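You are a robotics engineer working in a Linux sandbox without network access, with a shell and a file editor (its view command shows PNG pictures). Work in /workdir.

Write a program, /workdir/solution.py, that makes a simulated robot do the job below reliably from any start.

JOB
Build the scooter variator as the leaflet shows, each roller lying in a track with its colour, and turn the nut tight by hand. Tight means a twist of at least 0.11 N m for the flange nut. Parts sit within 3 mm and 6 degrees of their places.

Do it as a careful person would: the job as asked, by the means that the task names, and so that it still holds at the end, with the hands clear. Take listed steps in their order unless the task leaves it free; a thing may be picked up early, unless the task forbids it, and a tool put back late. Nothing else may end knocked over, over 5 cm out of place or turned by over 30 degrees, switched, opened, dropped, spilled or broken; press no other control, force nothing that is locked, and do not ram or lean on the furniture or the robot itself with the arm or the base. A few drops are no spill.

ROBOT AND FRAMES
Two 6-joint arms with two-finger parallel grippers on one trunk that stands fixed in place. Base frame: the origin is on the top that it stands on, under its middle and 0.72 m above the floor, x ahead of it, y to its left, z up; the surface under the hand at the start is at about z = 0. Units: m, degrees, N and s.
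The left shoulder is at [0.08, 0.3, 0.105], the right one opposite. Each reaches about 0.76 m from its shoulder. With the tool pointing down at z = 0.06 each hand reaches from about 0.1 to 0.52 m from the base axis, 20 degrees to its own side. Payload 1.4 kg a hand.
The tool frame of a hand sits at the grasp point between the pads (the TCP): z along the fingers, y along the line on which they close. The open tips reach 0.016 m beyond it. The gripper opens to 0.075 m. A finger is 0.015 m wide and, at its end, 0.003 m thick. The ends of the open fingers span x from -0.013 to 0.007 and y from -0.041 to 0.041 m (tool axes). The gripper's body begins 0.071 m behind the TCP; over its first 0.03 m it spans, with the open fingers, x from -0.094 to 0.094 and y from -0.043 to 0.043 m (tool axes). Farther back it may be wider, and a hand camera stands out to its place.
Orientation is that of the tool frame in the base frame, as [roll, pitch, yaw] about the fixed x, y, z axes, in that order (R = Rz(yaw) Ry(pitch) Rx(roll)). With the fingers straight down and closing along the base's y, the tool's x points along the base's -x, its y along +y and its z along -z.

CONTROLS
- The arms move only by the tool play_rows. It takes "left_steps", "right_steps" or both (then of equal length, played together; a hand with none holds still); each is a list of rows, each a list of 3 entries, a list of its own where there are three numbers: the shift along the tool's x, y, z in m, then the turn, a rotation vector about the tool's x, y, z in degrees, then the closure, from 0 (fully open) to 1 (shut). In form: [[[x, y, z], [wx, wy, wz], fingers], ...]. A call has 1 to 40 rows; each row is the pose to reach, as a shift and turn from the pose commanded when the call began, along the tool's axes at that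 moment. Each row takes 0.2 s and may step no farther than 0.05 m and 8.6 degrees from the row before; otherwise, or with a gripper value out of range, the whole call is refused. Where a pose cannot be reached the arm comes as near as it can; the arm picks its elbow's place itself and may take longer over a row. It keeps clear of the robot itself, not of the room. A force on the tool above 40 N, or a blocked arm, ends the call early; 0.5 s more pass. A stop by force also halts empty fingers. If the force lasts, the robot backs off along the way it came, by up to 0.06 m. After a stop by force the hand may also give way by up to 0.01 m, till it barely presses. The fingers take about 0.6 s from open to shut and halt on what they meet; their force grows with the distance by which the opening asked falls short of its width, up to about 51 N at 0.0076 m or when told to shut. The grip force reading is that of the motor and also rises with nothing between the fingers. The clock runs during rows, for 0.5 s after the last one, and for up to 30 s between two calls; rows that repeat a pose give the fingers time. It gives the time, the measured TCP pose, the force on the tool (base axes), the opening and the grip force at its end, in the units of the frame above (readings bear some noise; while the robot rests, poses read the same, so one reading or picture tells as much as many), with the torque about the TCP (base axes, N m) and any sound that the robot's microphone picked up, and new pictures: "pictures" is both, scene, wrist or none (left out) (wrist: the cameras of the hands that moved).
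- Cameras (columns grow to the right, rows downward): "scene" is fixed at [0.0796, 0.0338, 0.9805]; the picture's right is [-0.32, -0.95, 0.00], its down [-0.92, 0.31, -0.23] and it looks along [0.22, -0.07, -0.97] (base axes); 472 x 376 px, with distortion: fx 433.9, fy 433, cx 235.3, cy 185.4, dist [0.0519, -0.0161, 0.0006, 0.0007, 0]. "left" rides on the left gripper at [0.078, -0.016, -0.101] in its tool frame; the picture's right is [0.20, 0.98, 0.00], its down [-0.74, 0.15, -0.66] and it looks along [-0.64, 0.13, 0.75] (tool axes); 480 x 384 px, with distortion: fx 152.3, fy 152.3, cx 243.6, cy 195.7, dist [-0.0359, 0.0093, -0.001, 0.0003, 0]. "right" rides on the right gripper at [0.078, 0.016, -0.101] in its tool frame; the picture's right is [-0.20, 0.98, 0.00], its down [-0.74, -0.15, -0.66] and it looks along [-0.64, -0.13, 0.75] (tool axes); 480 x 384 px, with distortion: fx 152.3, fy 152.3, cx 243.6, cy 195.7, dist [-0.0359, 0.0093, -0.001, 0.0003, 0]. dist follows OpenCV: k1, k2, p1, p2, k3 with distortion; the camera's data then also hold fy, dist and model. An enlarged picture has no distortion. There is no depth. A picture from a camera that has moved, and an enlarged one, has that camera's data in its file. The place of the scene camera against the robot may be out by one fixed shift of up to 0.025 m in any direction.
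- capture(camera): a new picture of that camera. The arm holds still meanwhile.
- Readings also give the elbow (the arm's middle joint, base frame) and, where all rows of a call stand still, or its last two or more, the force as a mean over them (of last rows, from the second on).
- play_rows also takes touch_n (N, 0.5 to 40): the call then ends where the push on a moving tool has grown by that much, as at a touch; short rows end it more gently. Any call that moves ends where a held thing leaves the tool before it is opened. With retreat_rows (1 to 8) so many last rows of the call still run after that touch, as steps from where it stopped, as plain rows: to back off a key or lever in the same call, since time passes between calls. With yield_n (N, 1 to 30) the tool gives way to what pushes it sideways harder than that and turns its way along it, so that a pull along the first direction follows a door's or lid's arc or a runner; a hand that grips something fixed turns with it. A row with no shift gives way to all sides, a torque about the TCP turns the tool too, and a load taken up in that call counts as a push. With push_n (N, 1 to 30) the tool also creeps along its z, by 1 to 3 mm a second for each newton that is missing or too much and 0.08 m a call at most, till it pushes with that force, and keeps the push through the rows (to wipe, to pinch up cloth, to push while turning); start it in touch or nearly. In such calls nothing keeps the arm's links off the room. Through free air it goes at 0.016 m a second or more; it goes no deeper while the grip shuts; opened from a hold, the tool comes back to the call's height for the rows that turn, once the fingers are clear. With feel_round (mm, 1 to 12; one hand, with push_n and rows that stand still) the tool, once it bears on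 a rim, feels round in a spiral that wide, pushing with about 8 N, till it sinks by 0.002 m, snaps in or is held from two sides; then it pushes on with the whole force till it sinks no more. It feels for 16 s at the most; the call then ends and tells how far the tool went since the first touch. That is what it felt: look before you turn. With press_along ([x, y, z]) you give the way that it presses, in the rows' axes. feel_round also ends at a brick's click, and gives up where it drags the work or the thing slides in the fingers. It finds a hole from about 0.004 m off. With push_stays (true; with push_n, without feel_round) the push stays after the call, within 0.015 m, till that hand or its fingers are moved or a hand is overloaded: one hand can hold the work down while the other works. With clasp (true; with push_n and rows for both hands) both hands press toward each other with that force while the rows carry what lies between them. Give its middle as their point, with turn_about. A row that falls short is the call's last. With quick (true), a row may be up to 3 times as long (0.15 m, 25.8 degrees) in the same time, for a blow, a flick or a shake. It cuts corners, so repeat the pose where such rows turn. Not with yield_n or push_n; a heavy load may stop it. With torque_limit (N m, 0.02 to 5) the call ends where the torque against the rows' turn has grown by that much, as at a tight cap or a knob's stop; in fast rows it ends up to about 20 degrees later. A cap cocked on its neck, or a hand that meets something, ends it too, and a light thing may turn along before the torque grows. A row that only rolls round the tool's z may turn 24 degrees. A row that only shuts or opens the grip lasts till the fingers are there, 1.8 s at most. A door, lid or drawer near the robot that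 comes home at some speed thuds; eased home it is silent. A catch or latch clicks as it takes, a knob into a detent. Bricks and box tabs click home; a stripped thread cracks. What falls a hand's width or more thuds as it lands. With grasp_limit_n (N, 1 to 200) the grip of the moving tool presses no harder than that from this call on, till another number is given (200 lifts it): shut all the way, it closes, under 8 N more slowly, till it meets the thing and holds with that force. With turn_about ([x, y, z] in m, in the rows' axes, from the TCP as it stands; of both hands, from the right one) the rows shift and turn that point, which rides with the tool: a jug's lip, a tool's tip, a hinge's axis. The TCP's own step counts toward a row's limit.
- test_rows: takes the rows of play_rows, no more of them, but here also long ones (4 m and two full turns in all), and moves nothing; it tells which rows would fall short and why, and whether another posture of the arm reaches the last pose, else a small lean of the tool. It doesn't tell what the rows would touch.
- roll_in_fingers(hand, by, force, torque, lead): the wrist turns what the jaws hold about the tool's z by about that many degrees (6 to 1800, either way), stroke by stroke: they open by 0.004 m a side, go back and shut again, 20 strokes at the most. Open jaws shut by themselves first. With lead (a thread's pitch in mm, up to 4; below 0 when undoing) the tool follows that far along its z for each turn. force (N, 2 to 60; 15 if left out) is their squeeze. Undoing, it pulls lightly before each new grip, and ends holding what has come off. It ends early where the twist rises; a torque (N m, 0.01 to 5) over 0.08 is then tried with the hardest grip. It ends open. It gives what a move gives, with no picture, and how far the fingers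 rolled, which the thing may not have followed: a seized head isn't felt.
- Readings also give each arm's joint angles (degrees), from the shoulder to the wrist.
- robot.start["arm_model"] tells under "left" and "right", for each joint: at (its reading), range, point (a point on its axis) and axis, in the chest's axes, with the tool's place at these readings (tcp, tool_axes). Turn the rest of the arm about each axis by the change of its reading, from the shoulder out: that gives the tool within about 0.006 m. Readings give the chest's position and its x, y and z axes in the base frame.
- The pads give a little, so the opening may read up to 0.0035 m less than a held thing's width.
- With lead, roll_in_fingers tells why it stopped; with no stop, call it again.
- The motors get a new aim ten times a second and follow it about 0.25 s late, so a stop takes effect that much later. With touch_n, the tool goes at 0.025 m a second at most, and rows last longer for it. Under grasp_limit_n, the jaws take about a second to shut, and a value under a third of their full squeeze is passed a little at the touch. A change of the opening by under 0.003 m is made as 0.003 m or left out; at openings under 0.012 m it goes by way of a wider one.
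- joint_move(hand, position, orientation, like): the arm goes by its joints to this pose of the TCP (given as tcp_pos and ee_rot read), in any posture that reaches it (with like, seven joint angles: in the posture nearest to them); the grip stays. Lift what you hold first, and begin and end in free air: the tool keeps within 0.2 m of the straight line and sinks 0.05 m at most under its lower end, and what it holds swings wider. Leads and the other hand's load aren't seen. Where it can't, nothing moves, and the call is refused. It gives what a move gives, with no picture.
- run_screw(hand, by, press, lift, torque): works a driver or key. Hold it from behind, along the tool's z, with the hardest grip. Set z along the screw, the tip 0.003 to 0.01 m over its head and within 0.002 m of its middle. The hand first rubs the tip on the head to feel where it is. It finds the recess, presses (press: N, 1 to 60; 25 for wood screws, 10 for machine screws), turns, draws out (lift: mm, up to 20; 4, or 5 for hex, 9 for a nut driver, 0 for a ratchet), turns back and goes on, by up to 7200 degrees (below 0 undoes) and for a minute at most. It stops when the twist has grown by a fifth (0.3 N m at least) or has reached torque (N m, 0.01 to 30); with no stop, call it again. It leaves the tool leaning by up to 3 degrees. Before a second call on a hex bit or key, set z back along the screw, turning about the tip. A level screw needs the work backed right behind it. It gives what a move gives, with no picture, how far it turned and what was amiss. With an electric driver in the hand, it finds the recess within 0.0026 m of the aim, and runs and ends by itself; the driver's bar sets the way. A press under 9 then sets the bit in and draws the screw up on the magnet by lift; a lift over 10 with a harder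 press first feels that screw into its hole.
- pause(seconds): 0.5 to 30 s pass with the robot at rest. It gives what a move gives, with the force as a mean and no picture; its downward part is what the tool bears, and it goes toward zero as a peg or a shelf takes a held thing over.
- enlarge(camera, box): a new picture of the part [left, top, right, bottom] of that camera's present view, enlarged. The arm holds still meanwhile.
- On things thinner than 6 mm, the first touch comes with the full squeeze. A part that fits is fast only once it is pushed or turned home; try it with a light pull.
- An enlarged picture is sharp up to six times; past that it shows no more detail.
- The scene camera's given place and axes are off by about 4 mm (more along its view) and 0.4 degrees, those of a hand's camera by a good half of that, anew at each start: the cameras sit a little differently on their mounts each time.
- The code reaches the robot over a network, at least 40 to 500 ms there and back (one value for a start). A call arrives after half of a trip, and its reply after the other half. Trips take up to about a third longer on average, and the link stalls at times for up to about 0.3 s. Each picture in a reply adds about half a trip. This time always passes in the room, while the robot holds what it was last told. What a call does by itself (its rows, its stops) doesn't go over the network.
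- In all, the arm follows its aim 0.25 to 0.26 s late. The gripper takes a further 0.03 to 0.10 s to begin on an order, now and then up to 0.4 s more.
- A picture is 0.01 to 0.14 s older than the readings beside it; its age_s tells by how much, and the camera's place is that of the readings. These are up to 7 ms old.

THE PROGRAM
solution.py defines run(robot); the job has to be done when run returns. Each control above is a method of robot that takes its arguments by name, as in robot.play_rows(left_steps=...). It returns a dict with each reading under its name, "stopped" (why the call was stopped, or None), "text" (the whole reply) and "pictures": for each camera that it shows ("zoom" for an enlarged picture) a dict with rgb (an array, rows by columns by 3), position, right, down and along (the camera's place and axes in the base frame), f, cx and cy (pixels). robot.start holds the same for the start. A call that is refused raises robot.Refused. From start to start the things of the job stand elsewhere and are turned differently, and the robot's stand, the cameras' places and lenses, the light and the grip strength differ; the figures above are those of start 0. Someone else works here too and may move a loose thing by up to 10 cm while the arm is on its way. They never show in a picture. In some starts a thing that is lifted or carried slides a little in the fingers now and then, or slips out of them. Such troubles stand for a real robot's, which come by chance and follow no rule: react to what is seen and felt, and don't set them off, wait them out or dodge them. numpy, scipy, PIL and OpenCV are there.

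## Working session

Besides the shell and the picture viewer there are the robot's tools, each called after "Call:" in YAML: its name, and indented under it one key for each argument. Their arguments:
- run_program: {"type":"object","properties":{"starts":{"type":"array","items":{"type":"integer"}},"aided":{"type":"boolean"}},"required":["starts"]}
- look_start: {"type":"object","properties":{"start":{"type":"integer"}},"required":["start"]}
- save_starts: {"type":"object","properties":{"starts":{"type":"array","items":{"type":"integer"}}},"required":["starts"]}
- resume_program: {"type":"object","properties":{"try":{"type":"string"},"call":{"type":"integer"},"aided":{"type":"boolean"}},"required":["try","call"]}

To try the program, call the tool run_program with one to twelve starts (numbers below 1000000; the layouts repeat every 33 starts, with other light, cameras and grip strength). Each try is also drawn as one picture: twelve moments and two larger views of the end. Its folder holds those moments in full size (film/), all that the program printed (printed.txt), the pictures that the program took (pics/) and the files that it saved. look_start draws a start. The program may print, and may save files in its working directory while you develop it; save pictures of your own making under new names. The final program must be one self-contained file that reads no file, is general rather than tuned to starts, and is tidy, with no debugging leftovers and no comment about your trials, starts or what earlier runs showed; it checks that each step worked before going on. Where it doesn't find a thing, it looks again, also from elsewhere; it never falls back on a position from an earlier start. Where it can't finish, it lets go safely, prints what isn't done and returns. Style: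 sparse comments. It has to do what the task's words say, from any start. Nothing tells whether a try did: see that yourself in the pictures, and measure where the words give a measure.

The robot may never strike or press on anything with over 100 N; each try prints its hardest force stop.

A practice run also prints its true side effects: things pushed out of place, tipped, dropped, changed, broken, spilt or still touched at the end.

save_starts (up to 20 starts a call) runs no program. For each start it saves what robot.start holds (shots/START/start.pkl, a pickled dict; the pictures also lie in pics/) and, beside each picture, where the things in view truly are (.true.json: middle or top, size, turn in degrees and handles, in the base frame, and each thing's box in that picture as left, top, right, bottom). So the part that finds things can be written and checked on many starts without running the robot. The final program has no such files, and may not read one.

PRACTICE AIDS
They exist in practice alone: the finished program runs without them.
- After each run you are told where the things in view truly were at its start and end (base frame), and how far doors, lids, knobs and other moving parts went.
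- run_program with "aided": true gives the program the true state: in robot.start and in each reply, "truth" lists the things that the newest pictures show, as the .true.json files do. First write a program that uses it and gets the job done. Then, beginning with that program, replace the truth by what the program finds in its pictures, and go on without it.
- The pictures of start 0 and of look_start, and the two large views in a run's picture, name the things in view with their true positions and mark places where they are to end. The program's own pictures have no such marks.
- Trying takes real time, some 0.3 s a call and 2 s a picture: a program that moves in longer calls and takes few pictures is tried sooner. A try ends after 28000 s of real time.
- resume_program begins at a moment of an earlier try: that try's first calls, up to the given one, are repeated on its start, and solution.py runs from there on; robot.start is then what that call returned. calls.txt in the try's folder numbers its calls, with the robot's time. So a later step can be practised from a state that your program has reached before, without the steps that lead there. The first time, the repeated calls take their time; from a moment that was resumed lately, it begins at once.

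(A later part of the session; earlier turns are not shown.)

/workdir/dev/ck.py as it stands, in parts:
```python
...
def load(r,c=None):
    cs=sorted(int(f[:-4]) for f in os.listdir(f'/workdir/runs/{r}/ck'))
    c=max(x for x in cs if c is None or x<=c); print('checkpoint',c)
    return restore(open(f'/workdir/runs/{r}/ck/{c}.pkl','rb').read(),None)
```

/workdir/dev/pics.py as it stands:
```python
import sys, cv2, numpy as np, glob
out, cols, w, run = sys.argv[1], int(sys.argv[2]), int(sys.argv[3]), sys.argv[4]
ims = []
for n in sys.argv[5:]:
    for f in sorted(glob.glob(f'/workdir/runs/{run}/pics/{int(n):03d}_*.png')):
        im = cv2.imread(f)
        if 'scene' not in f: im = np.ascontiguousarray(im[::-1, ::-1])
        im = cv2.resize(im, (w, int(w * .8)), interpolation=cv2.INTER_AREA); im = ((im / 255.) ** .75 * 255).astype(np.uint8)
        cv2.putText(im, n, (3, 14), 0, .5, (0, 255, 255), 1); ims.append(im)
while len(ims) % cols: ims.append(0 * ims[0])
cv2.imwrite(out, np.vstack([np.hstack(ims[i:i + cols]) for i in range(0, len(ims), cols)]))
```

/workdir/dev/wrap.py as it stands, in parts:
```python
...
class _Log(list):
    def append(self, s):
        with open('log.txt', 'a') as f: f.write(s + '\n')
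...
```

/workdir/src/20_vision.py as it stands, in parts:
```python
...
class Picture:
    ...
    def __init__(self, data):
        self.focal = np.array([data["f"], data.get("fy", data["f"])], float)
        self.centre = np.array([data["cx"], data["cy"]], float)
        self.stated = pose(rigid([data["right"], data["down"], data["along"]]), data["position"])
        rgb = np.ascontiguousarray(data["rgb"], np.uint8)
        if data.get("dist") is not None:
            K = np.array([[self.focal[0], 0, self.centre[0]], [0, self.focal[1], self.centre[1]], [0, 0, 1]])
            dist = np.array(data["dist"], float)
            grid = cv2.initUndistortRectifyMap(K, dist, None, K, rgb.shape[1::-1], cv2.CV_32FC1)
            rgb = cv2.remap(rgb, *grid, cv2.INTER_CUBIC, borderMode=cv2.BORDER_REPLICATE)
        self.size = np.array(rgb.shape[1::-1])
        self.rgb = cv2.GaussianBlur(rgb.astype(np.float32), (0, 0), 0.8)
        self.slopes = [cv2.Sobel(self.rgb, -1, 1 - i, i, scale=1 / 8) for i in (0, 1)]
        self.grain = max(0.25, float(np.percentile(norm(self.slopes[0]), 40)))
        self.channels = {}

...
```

```bash
cd /workdir && ls runs/061_start555/pics | sed -n 1,12p; cat > dev/overfix.py <<'EOF'
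"""Sheet of the zoomed pictures whose camera looks at the fixture: python dev/overfix.py OUT RUN cx cy first last step"""
import sys, json, glob, cv2, numpy as np
out, run = sys.argv[1:3]
c = np.array([float(sys.argv[3]), float(sys.argv[4]), 0.055])
rows = []
for f in sorted(glob.glob(f'/workdir/runs/{run}/pics/*.json')):
    if 'true' in f: continue
    d = json.load(open(f))
    if 'position' not in d: continue
    R = np.array([d['right'], d['down'], d['along']]); p = R @ (c - np.array(d['position']))
    if p[2] <= 0.05 or p[2] > 0.35: continue
    im = cv2.imread(f[:-5] + '.png'); h, w = im.shape[:2]
    u, v = p[:2] / p[2] * d['f'] + [d['cx'], d['cy']]
    r = 0.056 / p[2] * d['f']
    if abs(u - w / 2) < 0.15 * w and abs(v - h / 2) < 0.2 * h and 0.2 * h < r < 0.6 * h:
        rows.append((f.split('/')[-1][:3], im))
print(len(rows), [n for n, _ in rows])
ims = []
for n, im in rows[int(sys.argv[5]):int(sys.argv[6]):int(sys.argv[7])]:
    im = np.ascontiguousarray(im[::-1, ::-1]); im = cv2.resize(im, (400, 320), interpolation=cv2.INTER_AREA)
    im = ((im / 255.) ** .75 * 255).astype(np.uint8); cv2.putText(im, n, (3, 14), 0, .5, (0, 255, 255), 1); ims.append(im)
while len(ims) % 4: ims.append(0 * ims[0])
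cv2.imwrite(out, np.vstack([np.hstack(ims[i:i + 4]) for i in range(0, len(ims), 4)]))
EOF
python dev/overfix.py view/h555.png 061_start555 0.295 0.1 6 46 4; python dev/overfix.py view/h558.png 061_start558 0.245 0.05 6 46 4;  python dev/overfix.py view/h556.png 061_start556 0.295 -0.1 6 46 10; python dev/overfix.py view/h557.png 061_start557 0.245 0.15 6 46 10
```

```text
000_left.json
000_left.png
000_right.json
000_right.png
000_scene.json
000_scene.png
006_zoom.json
006_zoom.png
008_zoom.json
008_zoom.png
014_zoom.json
014_zoom.png
78 ['026', '029', '032', '034', '037', '039', '042', '051', '054', '056', '059', '061', '064', '112', '118', '125', '149', '172', '179', '188', '212', '218', '237', '298', '303', '306', '313', '321', '345', '350', '359', '381', '386', '394', '417', '425', '432', '454', '462', '491', '492', '516', '526', '548', '572', '577', '580', '584', '607', '629', '641', '664', '684', '691', '713', '733', '741', '757', '759', '763', '770', '778', '785', '792', '805', '812', '820', '829', '839', '846', '855', '863', '870', '879', '888', '897', '904', '921']
82 ['026', '030', '032', '035', '038', '043', '052', '055', '057', '060', '062', '065', '108', '116', '122', '149', '173', '176', '186', '209', '215', '228', '250', '255', '266', '289', '294', '300', '305', '315', '338', '343', '351', '373', '389', '399', '421', '422', '430', '431', '461', '462', '482', '488', '512', '534', '540', '546', '554', '590', '655', '660', '677', '691', '714', '735', '747', '754', '774', '797', '804', '820', '822', '829', '836', '844', '853', '860', '868', '877', '884', '891', '900', '907', '914', '922', '929', '936', '944', '952', '959', '974']
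79 ['029', '032', '034', '037', '042', '047', '059', '061', '064', '105', '113', '120', '127', '151', '174', '179', '199', '224', '230', '241', '266', '270', '275', '279', '288', '309', '319', '329', '339', '348', '372', '381', '390', '412', '438', '443', '448', '456', '478', '486', '494', '502', '531', '532', '553', '563', '585', '606', '611', '635', '693', '704', '729', '748', '758', '779', '799', '807', '822', '824', '828', '838', '845', '853', '860', '867', '875', '882', '890', '898', '905', '912', '921', '928', '936', '943', '953', '960', '976']
77 ['033', '037', '040', '043', '046', '049', '051', '060', '063', '065', '070', '072', '164', '172', '195', '219', '222', '231', '254', '262', '271', '294', '299', '304', '313', '335', '340', '347', '370', '374', '383', '406', '414', '422', '443', '450', '451', '478', '479', '499', '510', '533', '557', '568', '581', '604', '695', '706', '726', '747', '752', '755', '775', '797', '804', '812', '828', '830', '834', '844', '852', '860', '869', '876', '884', '892', '899', '906', '914', '922', '929', '937', '945', '953', '961', '969', '986']
```

```bash
cd /workdir && python dev/pics.py view/a.png 4 420 061_start555 386 394 417 425 && python dev/pics.py view/b.png 4 420 061_start558 351 373 389 399 && python dev/pics.py view/c.png 4 420 061_start556 179 412 438 443 && python dev/pics.py view/d.png 4 420 061_start557 231 406 414 422 && python -c "
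import cv2,numpy as np
cv2.imwrite('view/z.png',np.vstack([cv2.imread(f'view/{n}.png') for n in 'abcd']))"
```

```text
(no output)
```

View /workdir/view/z.png

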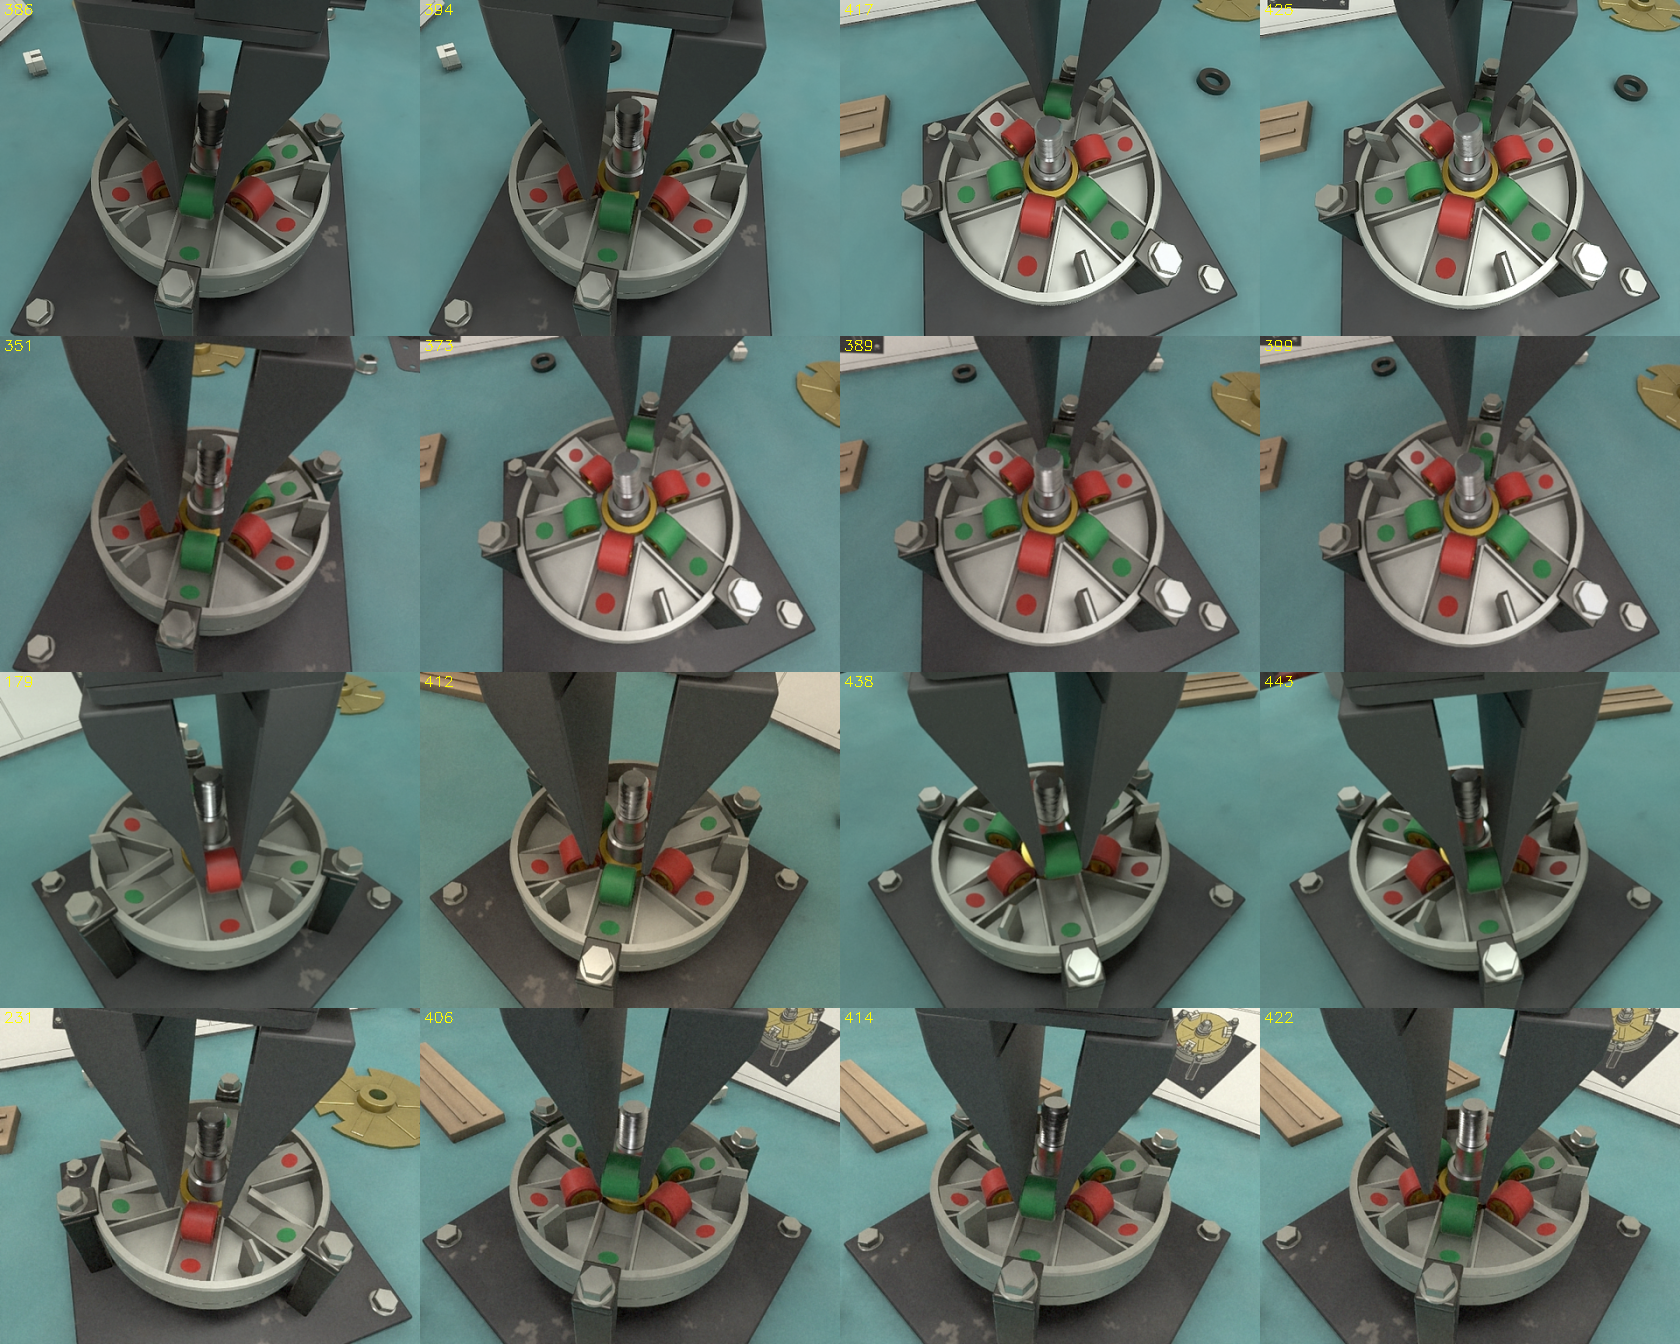

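View /workdir/runs/061_start554/film.png

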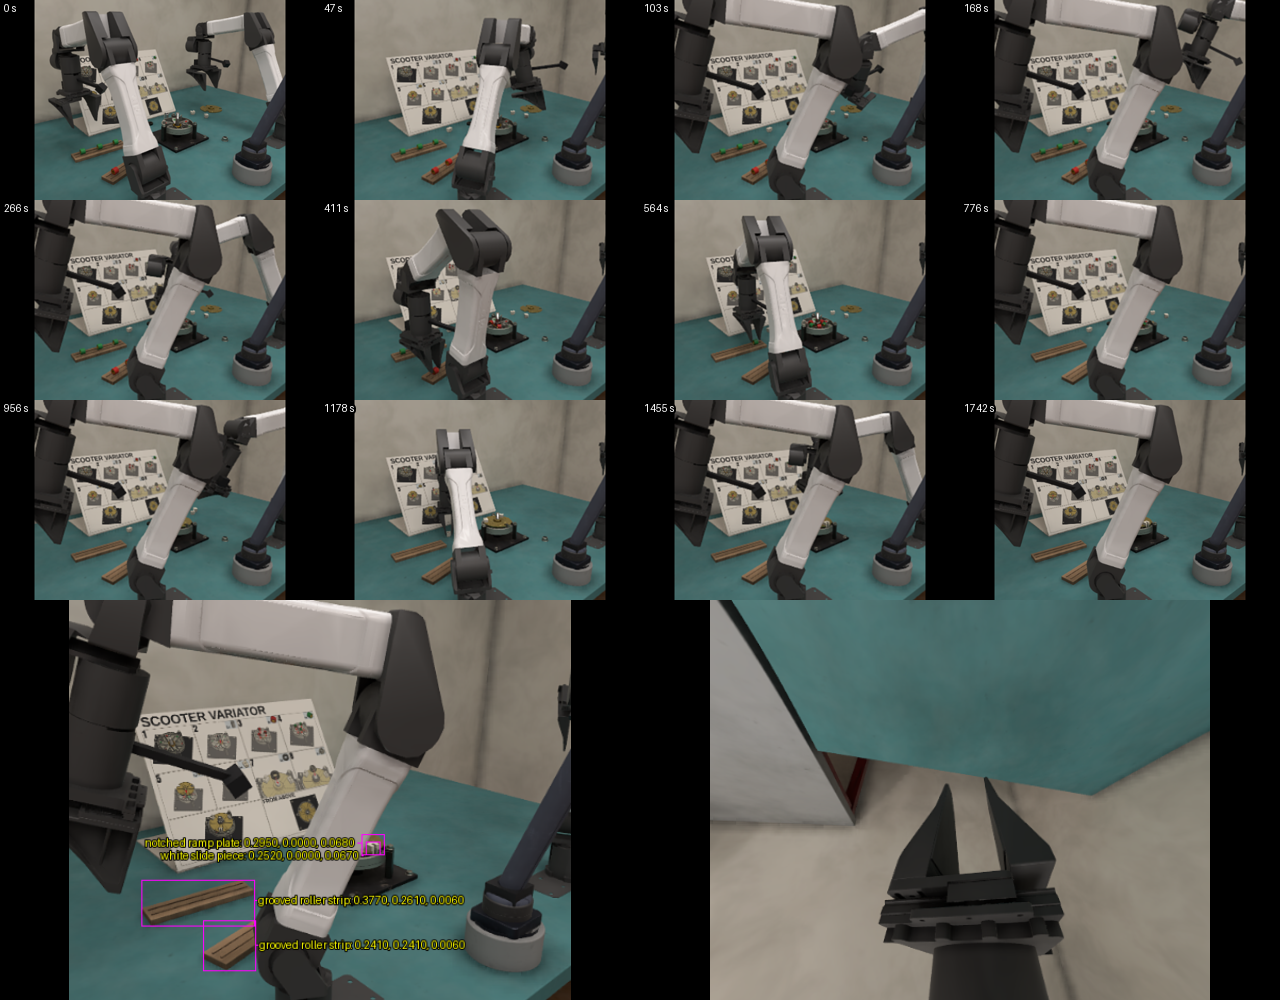

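View /workdir/runs/061_start550/film.png

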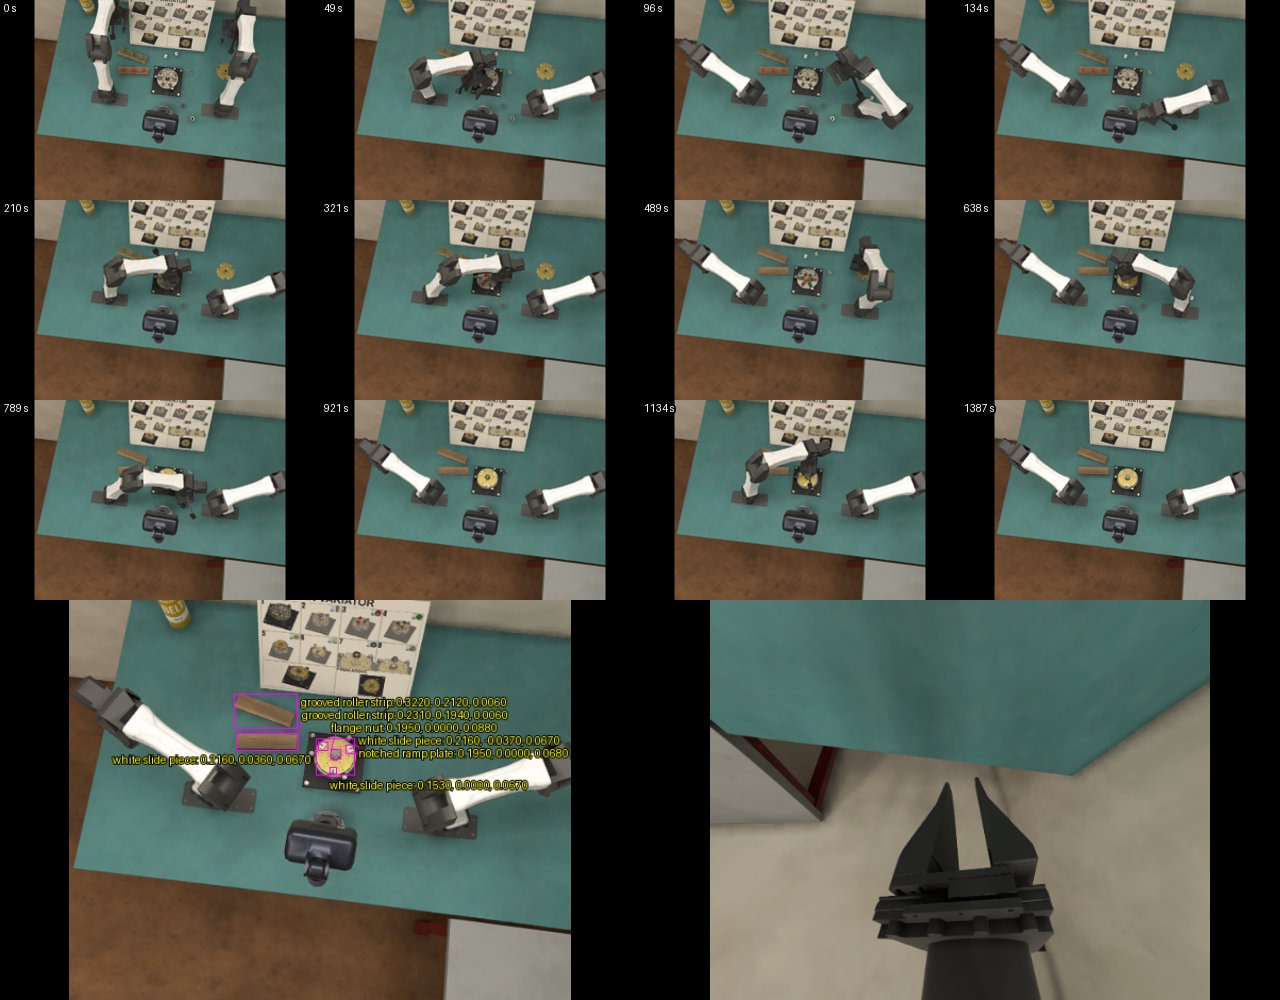

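Call:
run_program:
  starts: [561,562,563,564,565,566,567,568,569,570,571]

```text
start 561: the program ran to its end; ended at 1324 s after 835 calls; force stops 0; side effects: none; picture: runs/062_start561/film.png
truly, at the start (base frame, m): long steel sleeve middle [0.471, -0.087, 0.019], turned -13.0 degrees; red roller middle [0.264, 0.239, 0.019], turned -172.0 degrees; red roller middle [0.271, 0.184, 0.019], turned -172.0 degrees; red roller middle [0.279, 0.13, 0.019], turned -172.0 degrees; green roller middle [0.375, 0.282, 0.019], turned -161.0 degrees; green roller middle [0.392, 0.23, 0.019], turned -161.0 degrees; green roller middle [0.41, 0.178, 0.019], turned -161.0 degrees; notched ramp plate middle [0.375, -0.215, 0.006], turned -62.0 degrees; white slide piece middle [0.147, -0.196, 0.009], turned 174.0 degrees; white slide piece middle [0.282, -0.248, 0.009], turned -9.0 degrees; white slide piece middle [0.364, -0.331, 0.009], turned 41.0 degrees; short black spacer middle [0.108, -0.102, 0.004], turned -96.0 degrees; flange nut middle [0.168, -0.154, 0.006], turned -143.0 degrees; grooved roller strip middle [0.392, 0.23, 0.006], turned -71.0 degrees; grooved roller strip middle [0.271, 0.184, 0.006], turned -82.0 degrees; belt spray can middle [0.675, 0.5, 0.095], turned -65.0 degrees
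truly, at the end (base frame, m): long steel sleeve middle [0.295, 0.0, 0.043], turned 1.0 degrees; red roller middle [0.316, 0.012, 0.053], turned 29.0 degrees; red roller middle [0.274, 0.012, 0.053], turned 150.0 degrees; red roller middle [0.295, -0.025, 0.053], turned -90.0 degrees; green roller middle [0.274, -0.012, 0.053], turned -148.0 degrees; green roller middle [0.295, 0.024, 0.053], turned 90.0 degrees; green roller middle [0.316, -0.012, 0.053], turned -29.0 degrees; notched ramp plate middle [0.295, 0.0, 0.068], turned 149.0 degrees; white slide piece middle [0.252, 0.0, 0.067], turned 180.0 degrees; white slide piece middle [0.316, -0.036, 0.067], turned -61.0 degrees; white slide piece middle [0.316, 0.036, 0.067], turned 59.0 degrees; short black spacer middle [0.295, 0.0, 0.078], turned -84.0 degrees; flange nut middle [0.295, 0.0, 0.088], turned 87.0 degrees; grooved roller strip middle [0.271, 0.184, 0.006], turned -82.0 degrees; grooved roller strip middle [0.392, 0.23, 0.006], turned -71.0 degrees
The variator is built and its nut is tight.

start 562: the program ran to its end; ended at 1119 s after 838 calls; force stops 0; side effects: none; picture: runs/062_start562/film.png
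truly, at the start (base frame, m): long steel sleeve middle [0.484, 0.056, 0.019], turned 44.0 degrees; red roller middle [0.161, 0.315, 0.019], turned -177.0 degrees; red roller middle [0.164, 0.26, 0.019], turned -177.0 degrees; red roller middle [0.167, 0.206, 0.019], turned -177.0 degrees; green roller middle [0.336, 0.281, 0.019], turned -152.0 degrees; green roller middle [0.362, 0.232, 0.019], turned -152.0 degrees; green roller middle [0.389, 0.184, 0.019], turned -152.0 degrees; notched ramp plate middle [0.323, -0.174, 0.006], turned -77.0 degrees; white slide piece middle [0.48, 0.139, 0.009], turned 59.0 degrees; white slide piece middle [0.448, 0.013, 0.009], turned 59.0 degrees; white slide piece middle [0.401, 0.117, 0.009], turned -154.0 degrees; short black spacer middle [0.232, -0.301, 0.004], turned -97.0 degrees; flange nut middle [0.102, -0.022, 0.006], turned -133.0 degrees; grooved roller strip middle [0.362, 0.232, 0.006], turned -62.0 degrees; grooved roller strip middle [0.164, 0.26, 0.006], turned -87.0 degrees; leaflet middle [0.619, 0.005, 0.133], turned -88.0 degrees
truly, at the end (base frame, m): long steel sleeve middle [0.295, 0.05, 0.043], turned 29.0 degrees; red roller middle [0.273, 0.062, 0.053], turned -30.0 degrees; red roller middle [0.316, 0.062, 0.053], turned 30.0 degrees; green roller middle [0.274, 0.038, 0.053], turned -150.0 degrees; green roller middle [0.295, 0.074, 0.053], turned 90.0 degrees; green roller middle [0.316, 0.038, 0.053], turned -29.0 degrees; notched ramp plate middle [0.295, 0.05, 0.068], turned -91.0 degrees; white slide piece middle [0.253, 0.05, 0.067], turned 179.0 degrees; white slide piece middle [0.316, 0.014, 0.067], turned -60.0 degrees; white slide piece middle [0.316, 0.086, 0.067], turned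 60.0 degrees; short black spacer middle [0.295, 0.05, 0.078], turned -144.0 degrees; flange nut middle [0.295, 0.05, 0.088], turned -91.0 degrees; grooved roller strip middle [0.164, 0.26, 0.006], turned -87.0 degrees; grooved roller strip middle [0.362, 0.232, 0.006], turned -62.0 degrees
The variator is built and its nut is tight.

start 563: the program ran to its end; ended at 1668 s after 1155 calls; force stops 0; side effects: none; picture: runs/062_start563/film.png
truly, at the start (base frame, m): long steel sleeve middle [0.122, -0.155, 0.019], turned -100.0 degrees; red roller middle [0.278, -0.021, 0.019], turned 174.0 degrees; red roller middle [0.272, -0.076, 0.019], turned 174.0 degrees; red roller middle [0.267, -0.131, 0.019], turned 174.0 degrees; green roller middle [0.369, -0.012, 0.019], turned 173.0 degrees; green roller middle [0.362, -0.066, 0.019], turned 173.0 degrees; green roller middle [0.356, -0.121, 0.019], turned 173.0 degrees; notched ramp plate middle [0.306, -0.637, 0.006], turned -71.0 degrees; white slide piece middle [0.4, -0.177, 0.009], turned -101.0 degrees; white slide piece middle [0.076, -0.64, 0.009], turned -12.0 degrees; white slide piece middle [0.383, -0.286, 0.009], turned -81.0 degrees; short black spacer middle [0.369, -0.448, 0.004], turned 153.0 degrees; flange nut middle [0.184, -0.424, 0.006], turned 21.0 degrees; leaflet middle [0.601, -0.361, 0.133], turned -86.0 degrees; grooved roller strip middle [0.362, -0.066, 0.006], turned -97.0 degrees; grooved roller strip middle [0.272, -0.076, 0.006], turned -96.0 degrees
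truly, at the end (base frame, m): notched ramp plate middle [0.295, -0.3, 0.068], turned 29.0 degrees; white slide piece middle [0.253, -0.3, 0.067], turned -178.0 degrees; white slide piece middle [0.316, -0.337, 0.067], turned -61.0 degrees; white slide piece middle [0.317, -0.263, 0.067], turned 60.0 degrees; short black spacer middle [0.295, -0.3, 0.078], turned 137.0 degrees; flange nut middle [0.295, -0.3, 0.088], turned 88.0 degrees
Setback: the red roller is not where it was
Setback: the slide piece is out of reach
Setback: the slide piece is out of reach
The variator is built and its nut is tight.

start 564: the program ran to its end; ended at 1144 s after 909 calls; force stops 0; side effects: none; picture: runs/062_start564/film.png
truly, at the start (base frame, m): long steel sleeve middle [0.262, -0.176, 0.019], turned 141.0 degrees; red roller middle [0.258, 0.214, 0.019], turned 146.0 degrees; red roller middle [0.227, 0.168, 0.019], turned 146.0 degrees; red roller middle [0.197, 0.123, 0.019], turned 146.0 degrees; green roller middle [0.429, 0.17, 0.019], turned 176.0 degrees; green roller middle [0.426, 0.115, 0.019], turned 176.0 degrees; green roller middle [0.422, 0.06, 0.019], turned 176.0 degrees; notched ramp plate middle [0.342, -0.273, 0.006], turned 98.0 degrees; white slide piece middle [0.138, -0.127, 0.009], turned -83.0 degrees; white slide piece middle [0.405, -0.065, 0.009], turned 27.0 degrees; white slide piece middle [0.435, -0.022, 0.009], turned 49.0 degrees; short black spacer middle [0.185, 0.044, 0.004], turned 96.0 degrees; flange nut middle [0.375, -0.117, 0.006], turned 68.0 degrees; grooved roller strip middle [0.426, 0.115, 0.006], turned -94.0 degrees; grooved roller strip middle [0.227, 0.169, 0.006], turned -124.0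 degrees; leaflet middle [0.605, -0.027, 0.133], turned -87.0 degrees
truly, at the end (base frame, m): long steel sleeve middle [0.295, 0.0, 0.043], turned -43.0 degrees; red roller middle [0.295, -0.024, 0.053], turned -89.0 degrees; red roller middle [0.316, 0.012, 0.053], turned 31.0 degrees; red roller middle [0.274, 0.012, 0.053], turned 150.0 degrees; green roller middle [0.274, -0.013, 0.053], turned -150.0 degrees; green roller middle [0.295, 0.024, 0.053], turned -92.0 degrees; green roller middle [0.317, -0.012, 0.053], turned -30.0 degrees; notched ramp plate middle [0.295, 0.0, 0.068], turned 29.0 degrees; white slide piece middle [0.315, -0.036, 0.067], turned -60.0 degrees; white slide piece middle [0.316, 0.036, 0.067], turned 60.0 degrees; white slide piece middle [0.253, 0.0, 0.067], turned 180.0 degrees; short black spacer middle [0.295, 0.0, 0.078], turned 93.0 degrees; flange nut middle [0.295, 0.0, 0.088], turned -89.0 degrees; grooved roller strip middle [0.227, 0.169, 0.006], turned -124.0 degrees
The variator is built and its nut is tight.

start 565: the program ran to its end; ended at 1416 s after 907 calls; force stops 0; side effects: none; picture: runs/062_start565/film.png
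truly, at the start (base frame, m): long steel sleeve middle [0.093, 0.168, 0.019], turned -42.0 degrees; red roller middle [0.298, 0.309, 0.019], turned -177.0 degrees; red roller middle [0.301, 0.254, 0.019], turned -177.0 degrees; red roller middle [0.304, 0.199, 0.019], turned -177.0 degrees; green roller middle [0.389, 0.202, 0.019], turned -159.0 degrees; green roller middle [0.409, 0.151, 0.019], turned -159.0 degrees; green roller middle [0.429, 0.099, 0.019], turned -159.0 degrees; notched ramp plate middle [0.422, -0.292, 0.006], turned -43.0 degrees; white slide piece middle [0.342, -0.092, 0.009], turned -25.0 degrees; white slide piece middle [0.382, -0.068, 0.009], turned -24.0 degrees; white slide piece middle [0.2, 0.146, 0.009], turned -84.0 degrees; short black spacer middle [0.15, -0.114, 0.004], turned -132.0 degrees; flange nut middle [0.231, -0.328, 0.006], turned 34.0 degrees; grooved roller strip middle [0.301, 0.254, 0.006], turned -87.0 degrees; grooved roller strip middle [0.409, 0.15, 0.006], turned -69.0 degrees; leaflet middle [0.614, 0.068, 0.133], turned -92.0 degrees
truly, at the end (base frame, m): long steel sleeve middle [0.295, 0.05, 0.043], turned -163.0 degrees; red roller middle [0.316, 0.062, 0.053], turned 30.0 degrees; red roller middle [0.274, 0.062, 0.053], turned 151.0 degrees; red roller middle [0.295, 0.025, 0.053], turned 90.0 degrees; green roller middle [0.275, 0.038, 0.053], turned -150.0 degrees; green roller middle [0.295, 0.074, 0.053], turned 89.0 degrees; green roller middle [0.316, 0.038, 0.053], turned -30.0 degrees; notched ramp plate middle [0.295, 0.05, 0.068], turned 150.0 degrees; white slide piece middle [0.316, 0.013, 0.067], turned -60.0 degrees; white slide piece middle [0.253, 0.05, 0.067], turned -180.0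 degrees; white slide piece middle [0.316, 0.086, 0.067], turned 59.0 degrees; short black spacer middle [0.295, 0.05, 0.078], turned 106.0 degrees; flange nut middle [0.295, 0.05, 0.088], turned 91.0 degrees; grooved roller strip middle [0.301, 0.254, 0.006], turned -87.0 degrees
The variator is built and its nut is tight.

start 566: the program ran to its end; ended at 1467 s after 922 calls; force stops 0; side effects: none; picture: runs/062_start566/film.png
truly, at the start (base frame, m): long steel sleeve middle [0.217, -0.033, 0.019], turned 23.0 degrees; red roller middle [0.223, 0.358, 0.019], turned -147.0 degrees; red roller middle [0.253, 0.312, 0.019], turned -147.0 degrees; red roller middle [0.283, 0.266, 0.019], turned -147.0 degrees; green roller middle [0.385, 0.369, 0.019], turned 179.0 degrees; green roller middle [0.384, 0.314, 0.019], turned 179.0 degrees; green roller middle [0.382, 0.259, 0.019], turned 179.0 degrees; notched ramp plate middle [0.445, -0.114, 0.006], turned -115.0 degrees; white slide piece middle [0.264, 0.011, 0.009], turned -73.0 degrees; white slide piece middle [0.479, 0.166, 0.009], turned 20.0 degrees; white slide piece middle [0.239, -0.294, 0.009], turned -166.0 degrees; short black spacer middle [0.249, -0.163, 0.004], turned -42.0 degrees; flange nut middle [0.471, 0.017, 0.006], turned -130.0 degrees; grooved roller strip middle [0.383, 0.314, 0.006], turned -91.0 degrees; grooved roller strip middle [0.253, 0.312, 0.006], turned -57.0 degrees; leaflet middle [0.624, 0.1, 0.133], turned -90.0 degrees
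truly, at the end (base frame, m): long steel sleeve middle [0.295, 0.1, 0.043], turned 36.0 degrees; red roller middle [0.295, 0.076, 0.053], turned -90.0 degrees; red roller middle [0.316, 0.112, 0.053], turned 30.0 degrees; red roller middle [0.273, 0.112, 0.053], turned 150.0 degrees; green roller middle [0.316, 0.088, 0.053], turned -33.0 degrees; green roller middle [0.274, 0.089, 0.053], turned -150.0 degrees; green roller middle [0.295, 0.124, 0.053], turned -90.0 degrees; notched ramp plate middle [0.295, 0.1, 0.068], turned -91.0 degrees; white slide piece middle [0.316, 0.136, 0.067], turned 60.0 degrees; white slide piece middle [0.316, 0.063, 0.067], turned -61.0 degrees; white slide piece middle [0.253, 0.1, 0.067], turned 180.0 degrees; short black spacer middle [0.295, 0.1, 0.078], turned 121.0 degrees; flange nut middle [0.295, 0.1, 0.088], turned -149.0 degrees; grooved roller strip middle [0.253, 0.312, 0.006], turned -57.0 degrees; grooved roller strip middle [0.383, 0.314, 0.006], turned -91.0 degrees
The variator is built and its nut is tight.

start 567: the program ran to its end; ended at 1090 s after 900 calls; force stops 0; side effects: none; picture: runs/062_start567/film.png
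truly, at the start (base frame, m): long steel sleeve middle [0.24, 0.126, 0.019], turned 51.0 degrees; red roller middle [0.188, 0.3, 0.019], turned -175.0 degrees; red roller middle [0.193, 0.246, 0.019], turned -175.0 degrees; red roller middle [0.198, 0.191, 0.019], turned -175.0 degrees; green roller middle [0.406, 0.259, 0.019], turned -173.0 degrees; green roller middle [0.413, 0.205, 0.019], turned -173.0 degrees; green roller middle [0.42, 0.15, 0.019], turned -173.0 degrees; notched ramp plate middle [0.352, -0.374, 0.006], turned 65.0 degrees; white slide piece middle [0.412, 0.032, 0.009], turned -88.0 degrees; white slide piece middle [0.298, -0.264, 0.009], turned 32.0 degrees; white slide piece middle [0.169, -0.104, 0.009], turned -40.0 degrees; short black spacer middle [0.185, 0.009, 0.004], turned 150.0 degrees; flange nut middle [0.222, -0.255, 0.006], turned -44.0 degrees; grooved roller strip middle [0.413, 0.205, 0.006], turned -83.0 degrees; grooved roller strip middle [0.193, 0.246, 0.006], turned -85.0 degrees; leaflet middle [0.576, 0.025, 0.133], turned -87.0 degrees
truly, at the end (base frame, m): long steel sleeve middle [0.295, 0.0, 0.043], turned 170.0 degrees; red roller middle [0.273, 0.012, 0.053], turned -29.0 degrees; red roller middle [0.317, 0.012, 0.053], turned 30.0 degrees; green roller middle [0.275, -0.012, 0.053], turned -150.0 degrees; green roller middle [0.295, 0.024, 0.053], turned 90.0 degrees; green roller middle [0.316, -0.012, 0.053], turned 149.0 degrees; notched ramp plate middle [0.295, 0.0, 0.068], turned 30.0 degrees; white slide piece middle [0.316, 0.036, 0.067], turned 60.0 degrees; white slide piece middle [0.316, -0.036, 0.067], turned -60.0 degrees; white slide piece middle [0.253, 0.0, 0.067], turned -180.0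 degrees; short black spacer middle [0.295, 0.0, 0.078], turned 148.0 degrees; flange nut middle [0.295, 0.0, 0.088], turned -151.0 degrees; grooved roller strip middle [0.192, 0.246, 0.006], turned -85.0 degrees; grooved roller strip middle [0.413, 0.205, 0.006], turned -82.0 degrees
Setback: the slide piece is not where it was
The variator is built and its nut is tight.

start 568: the program ran to its end; ended at 1089 s after 907 calls; force stops 0; side effects: none; picture: runs/062_start568/film.png
truly, at the start (base frame, m): long steel sleeve middle [0.255, -0.253, 0.019], turned 118.0 degrees; red roller middle [0.147, 0.19, 0.019], turned -176.0 degrees; red roller middle [0.151, 0.136, 0.019], turned -176.0 degrees; red roller middle [0.154, 0.081, 0.019], turned -176.0 degrees; green roller middle [0.382, 0.308, 0.019], turned -173.0 degrees; green roller middle [0.389, 0.253, 0.019], turned -173.0 degrees; green roller middle [0.396, 0.198, 0.019], turned -173.0 degrees; notched ramp plate middle [0.431, -0.347, 0.006], turned 72.0 degrees; white slide piece middle [0.337, -0.318, 0.009], turned 20.0 degrees; white slide piece middle [0.105, -0.19, 0.009], turned -167.0 degrees; white slide piece middle [0.162, -0.332, 0.009], turned -88.0 degrees; short black spacer middle [0.413, -0.116, 0.004], turned -96.0 degrees; flange nut middle [0.323, -0.123, 0.006], turned -121.0 degrees; grooved roller strip middle [0.389, 0.253, 0.006], turned -83.0 degrees; grooved roller strip middle [0.15, 0.136, 0.006], turned -86.0 degrees; leaflet middle [0.576, 0.019, 0.133], turned -83.0 degrees
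truly, at the end (base frame, m): long steel sleeve middle [0.295, 0.0, 0.043], turned 147.0 degrees; red roller middle [0.295, -0.024, 0.053], turned -90.0 degrees; red roller middle [0.316, 0.012, 0.053], turned 30.0 degrees; red roller middle [0.274, 0.012, 0.053], turned 150.0 degrees; green roller middle [0.295, 0.024, 0.053], turned -90.0 degrees; green roller middle [0.274, -0.012, 0.053], turned -150.0 degrees; green roller middle [0.316, -0.012, 0.053], turned -31.0 degrees; notched ramp plate middle [0.295, 0.0, 0.068], turned 149.0 degrees; white slide piece middle [0.316, -0.036, 0.067], turned -60.0 degrees; white slide piece middle [0.316, 0.036, 0.067], turned 60.0 degrees; white slide piece middle [0.253, 0.0, 0.067], turned 179.0 degrees; short black spacer middle [0.295, 0.0, 0.078], turned 142.0 degrees; flange nut middle [0.295, 0.0, 0.088], turned -151.0 degrees; grooved roller strip middle [0.389, 0.253, 0.006], turned -83.0 degrees; grooved roller strip middle [0.15, 0.136, 0.006], turned -86.0 degrees
Setback: the right arm finds no clear way
The variator is built and its nut is tight.

start 569: the program ran to its end; ended at 1060 s after 850 calls; force stops 0; side effects: none; picture: runs/062_start569/film.png
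truly, at the start (base frame, m): long steel sleeve middle [0.414, 0.096, 0.019], turned 171.0 degrees; red roller middle [0.223, 0.329, 0.019], turned 165.0 degrees; red roller middle [0.209, 0.275, 0.019], turned 165.0 degrees; red roller middle [0.195, 0.222, 0.019], turned 165.0 degrees; green roller middle [0.367, 0.334, 0.019], turned 168.0 degrees; green roller middle [0.355, 0.28, 0.019], turned 168.0 degrees; green roller middle [0.344, 0.226, 0.019], turned 168.0 degrees; notched ramp plate middle [0.256, -0.178, 0.006], turned -147.0 degrees; white slide piece middle [0.206, 0.028, 0.009], turned 121.0 degrees; white slide piece middle [0.115, 0.072, 0.009], turned -27.0 degrees; white slide piece middle [0.429, 0.136, 0.009], turned -146.0 degrees; short black spacer middle [0.161, -0.037, 0.004], turned 2.0 degrees; flange nut middle [0.277, -0.329, 0.006], turned 124.0 degrees; grooved roller strip middle [0.355, 0.28, 0.006], turned -102.0 degrees; grooved roller strip middle [0.208, 0.275, 0.006], turned -105.0 degrees; leaflet middle [0.602, 0.062, 0.133], turned -91.0 degrees
truly, at the end (base frame, m): long steel sleeve middle [0.295, 0.05, 0.043], turned 157.0 degrees; red roller middle [0.274, 0.062, 0.053], turned 151.0 degrees; red roller middle [0.295, 0.026, 0.053], turned -88.0 degrees; red roller middle [0.317, 0.062, 0.053], turned 29.0 degrees; green roller middle [0.317, 0.037, 0.053], turned 150.0 degrees; green roller middle [0.295, 0.074, 0.053], turned 90.0 degrees; green roller middle [0.275, 0.038, 0.053], turned -150.0 degrees; notched ramp plate middle [0.295, 0.05, 0.068], turned 30.0 degrees; white slide piece middle [0.316, 0.014, 0.067], turned -60.0 degrees; white slide piece middle [0.317, 0.087, 0.067], turned 60.0 degrees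; white slide piece middle [0.253, 0.05, 0.067], turned 180.0 degrees; short black spacer middle [0.295, 0.05, 0.078], turned -134.0 degrees; flange nut middle [0.295, 0.05, 0.088], turned -30.0 degrees; grooved roller strip middle [0.208, 0.275, 0.006], turned -105.0 degrees; grooved roller strip middle [0.355, 0.28, 0.006], turned -102.0 degrees
The variator is built and its nut is tight.

start 570: the program ran to its end; ended at 1303 s after 1007 calls; force stops 0; side effects: none; picture: runs/062_start570/film.png
truly, at the start (base frame, m): long steel sleeve middle [0.336, -0.316, 0.019], turned -17.0 degrees; red roller middle [0.14, 0.142, 0.019], turned 179.0 degrees; green roller middle [0.404, 0.29, 0.019], turned -165.0 degrees; green roller middle [0.418, 0.237, 0.019], turned -165.0 degrees; green roller middle [0.432, 0.183, 0.019], turned -165.0 degrees; notched ramp plate middle [0.024, -0.134, 0.006], turned -69.0 degrees; white slide piece middle [0.203, 0.036, 0.009], turned 99.0 degrees; white slide piece middle [0.399, -0.247, 0.009], turned -151.0 degrees; white slide piece middle [0.267, -0.254, 0.009], turned 34.0 degrees; short black spacer middle [0.428, 0.031, 0.004], turned 101.0 degrees; flange nut middle [0.186, -0.153, 0.006], turned -32.0 degrees; grooved roller strip middle [0.418, 0.236, 0.006], turned -75.0 degrees; grooved roller strip middle [0.141, 0.197, 0.006], turned -91.0 degrees; leaflet middle [0.607, 0.029, 0.133], turned -88.0 degrees; belt spray can middle [0.675, 0.5, 0.095], turned -65.0 degrees
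truly, at the end (base frame, m): long steel sleeve middle [0.295, 0.0, 0.043], turned 29.0 degrees; red roller middle [0.274, 0.012, 0.053], turned -30.0 degrees; red roller middle [0.295, -0.024, 0.053], turned -90.0 degrees; red roller middle [0.317, 0.013, 0.053], turned -150.0 degrees; green roller middle [0.274, -0.012, 0.053], turned -150.0 degrees; green roller middle [0.295, 0.024, 0.053], turned 90.0 degrees; green roller middle [0.316, -0.012, 0.053], turned -29.0 degrees; notched ramp plate middle [0.295, 0.0, 0.068], turned 29.0 degrees; white slide piece middle [0.317, 0.037, 0.067], turned 60.0 degrees; white slide piece middle [0.253, 0.0, 0.067], turned 180.0 degrees; white slide piece middle [0.316, -0.037, 0.067], turned -60.0 degrees; short black spacer middle [0.295, 0.0, 0.078], turned 99.0 degrees; flange nut middle [0.295, 0.0, 0.088], turned -152.0 degrees; grooved roller strip middle [0.142, 0.197, 0.006], turned -92.0 degrees; grooved roller strip middle [0.418, 0.236, 0.006], turned -75.0 degrees
Setback: the red roller is not where it was
The variator is built and its nut is tight.

start 571: the program ran to its end; ended at 1310 s after 896 calls; force stops 0; side effects: none; picture: runs/062_start571/film.png
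truly, at the start (base frame, m): long steel sleeve middle [0.279, -0.457, 0.019], turned -56.0 degrees; red roller middle [0.1, 0.029, 0.019], turned -140.0 degrees; red roller middle [0.135, -0.014, 0.019], turned -140.0 degrees; red roller middle [0.17, -0.056, 0.019], turned -140.0 degrees; green roller middle [0.358, 0.12, 0.019], turned -178.0 degrees; green roller middle [0.36, 0.065, 0.019], turned -178.0 degrees; green roller middle [0.361, 0.01, 0.019], turned -178.0 degrees; notched ramp plate middle [0.443, -0.139, 0.006], turned -2.0 degrees; white slide piece middle [0.168, -0.24, 0.009], turned 87.0 degrees; white slide piece middle [0.28, -0.543, 0.009], turned -123.0 degrees; white slide piece middle [0.356, -0.524, 0.009], turned -160.0 degrees; short black spacer middle [0.333, -0.397, 0.004], turned -116.0 degrees; leaflet middle [0.618, -0.179, 0.133], turned -90.0 degrees; grooved roller strip middle [0.359, 0.065, 0.006], turned -88.0 degrees; belt spray can middle [0.675, 0.3, 0.095], turned -65.0 degrees; grooved roller strip middle [0.135, -0.014, 0.006], turned -50.0 degrees
truly, at the end (base frame, m): long steel sleeve middle [0.295, -0.2, 0.043], turned -149.0 degrees; red roller middle [0.316, -0.188, 0.053], turned 30.0 degrees; red roller middle [0.274, -0.187, 0.053], turned 150.0 degrees; red roller middle [0.295, -0.224, 0.053], turned -89.0 degrees; green roller middle [0.317, -0.213, 0.053], turned 149.0 degrees; green roller middle [0.274, -0.212, 0.053], turned -147.0 degrees; green roller middle [0.295, -0.176, 0.053], turned -91.0 degrees; notched ramp plate middle [0.295, -0.2, 0.068], turned 150.0 degrees; white slide piece middle [0.316, -0.164, 0.067], turned 60.0 degrees; white slide piece middle [0.316, -0.237, 0.067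], turned -61.0 degrees; white slide piece middle [0.252, -0.2, 0.067], turned 180.0 degrees; short black spacer middle [0.295, -0.2, 0.078], turned 138.0 degrees; flange nut middle [0.295, -0.2, 0.088], turned 90.0 degrees
The variator is built and its nut is tight.
```

```bash
cd /workdir && python dev/overfix.py view/h.png 062_start562 0.295 0.05 0 1 1; python dev/overfix.py view/h.png 062_start563 0.295 -0.3 0 1 1; python dev/overfix.py view/h.png 062_start567 0.295 0.0 0 1 1; ls runs/062_start563/pics | grep -v json | grep -v zoom | tr '\n' ' '; cat runs/062_start563/printed.txt
```

```text
82 ['026', '029', '032', '034', '037', '040', '042', '051', '054', '056', '059', '061', '064', '104', '110', '128', '153', '177', '184', '194', '217', '221', '231', '253', '262', '272', '293', '306', '309', '316', '336', '361', '368', '375', '398', '404', '412', '435', '436', '448', '449', '454', '455', '465', '466', '499', '501', '524', '528', '550', '570', '573', '593', '617', '622', '644', '667', '676', '699', '722', '725', '740', '742', '747', '756', '763', '771', '778', '786', '793', '800', '808', '815', '823', '831', '838', '846', '854', '861', '868', '877', '892']
147 ['039', '041', '044', '046', '048', '050', '059', '062', '065', '067', '070', '073', '100', '101', '101', '102', '103', '104', '105', '106', '106', '107', '108', '109', '110', '110', '111', '112', '113', '114', '115', '115', '116', '117', '118', '119', '119', '121', '201', '207', '230', '254', '258', '267', '273', '276', '278', '280', '282', '285', '287', '289', '291', '293', '297', '299', '301', '303', '304', '305', '306', '307', '308', '310', '311', '314', '315', '317', '318', '320', '321', '346', '349', '358', '361', '384', '392', '400', '423', '427', '449', '472', '478', '486', '511', '515', '524', '546',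 '547', '552', '553', '580', '581', '601', '606', '627', '650', '654', '677', '687', '690', '693', '695', '696', '699', '700', '702', '703', '705', '706', '708', '709', '710', '714', '717', '720', '722', '723', '725', '726', '728', '729', '731', '732', '734', '735', '791', '795', '818', '840', '844', '863', '884', '892', '906', '908', '912', '920', '928', '937', '946', '954', '963', '971', '979', '987', '995']
81 ['029', '032', '034', '037', '039', '042', '051', '054', '056', '059', '061', '064', '106', '118', '122', '148', '174', '180', '185', '195', '219', '225', '244', '270', '275', '284', '313', '318', '326', '350', '355', '361', '383', '407', '415', '422', '444', '445', '451', '452', '460', '461', '469', '470', '497', '498', '518', '526', '550', '571', '575', '597', '628', '637', '660', '683', '691', '713', '732', '740', '758', '760', '764', '774', '783', '791', '802', '812', '821', '834', '842', '853', '864', '879', '888', '897', '905', '915', '924', '936', '953']
000_left.png 000_right.png 000_scene.png 022_scene.png 029_right.png 037_left.png 056_right.png 104_right.png 122_right.png 132_right.png 142_right.png 150_left.png 159_left.png 167_left.png 172_left.png 324_right.png 738_right.png 745_right.png 751_right.png 759_right.png 766_left.png Setback: the red roller is not where it was
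Setback: the slide piece is out of reach
Setback: the slide piece is out of reach
The variator is built and its nut is tight.
```

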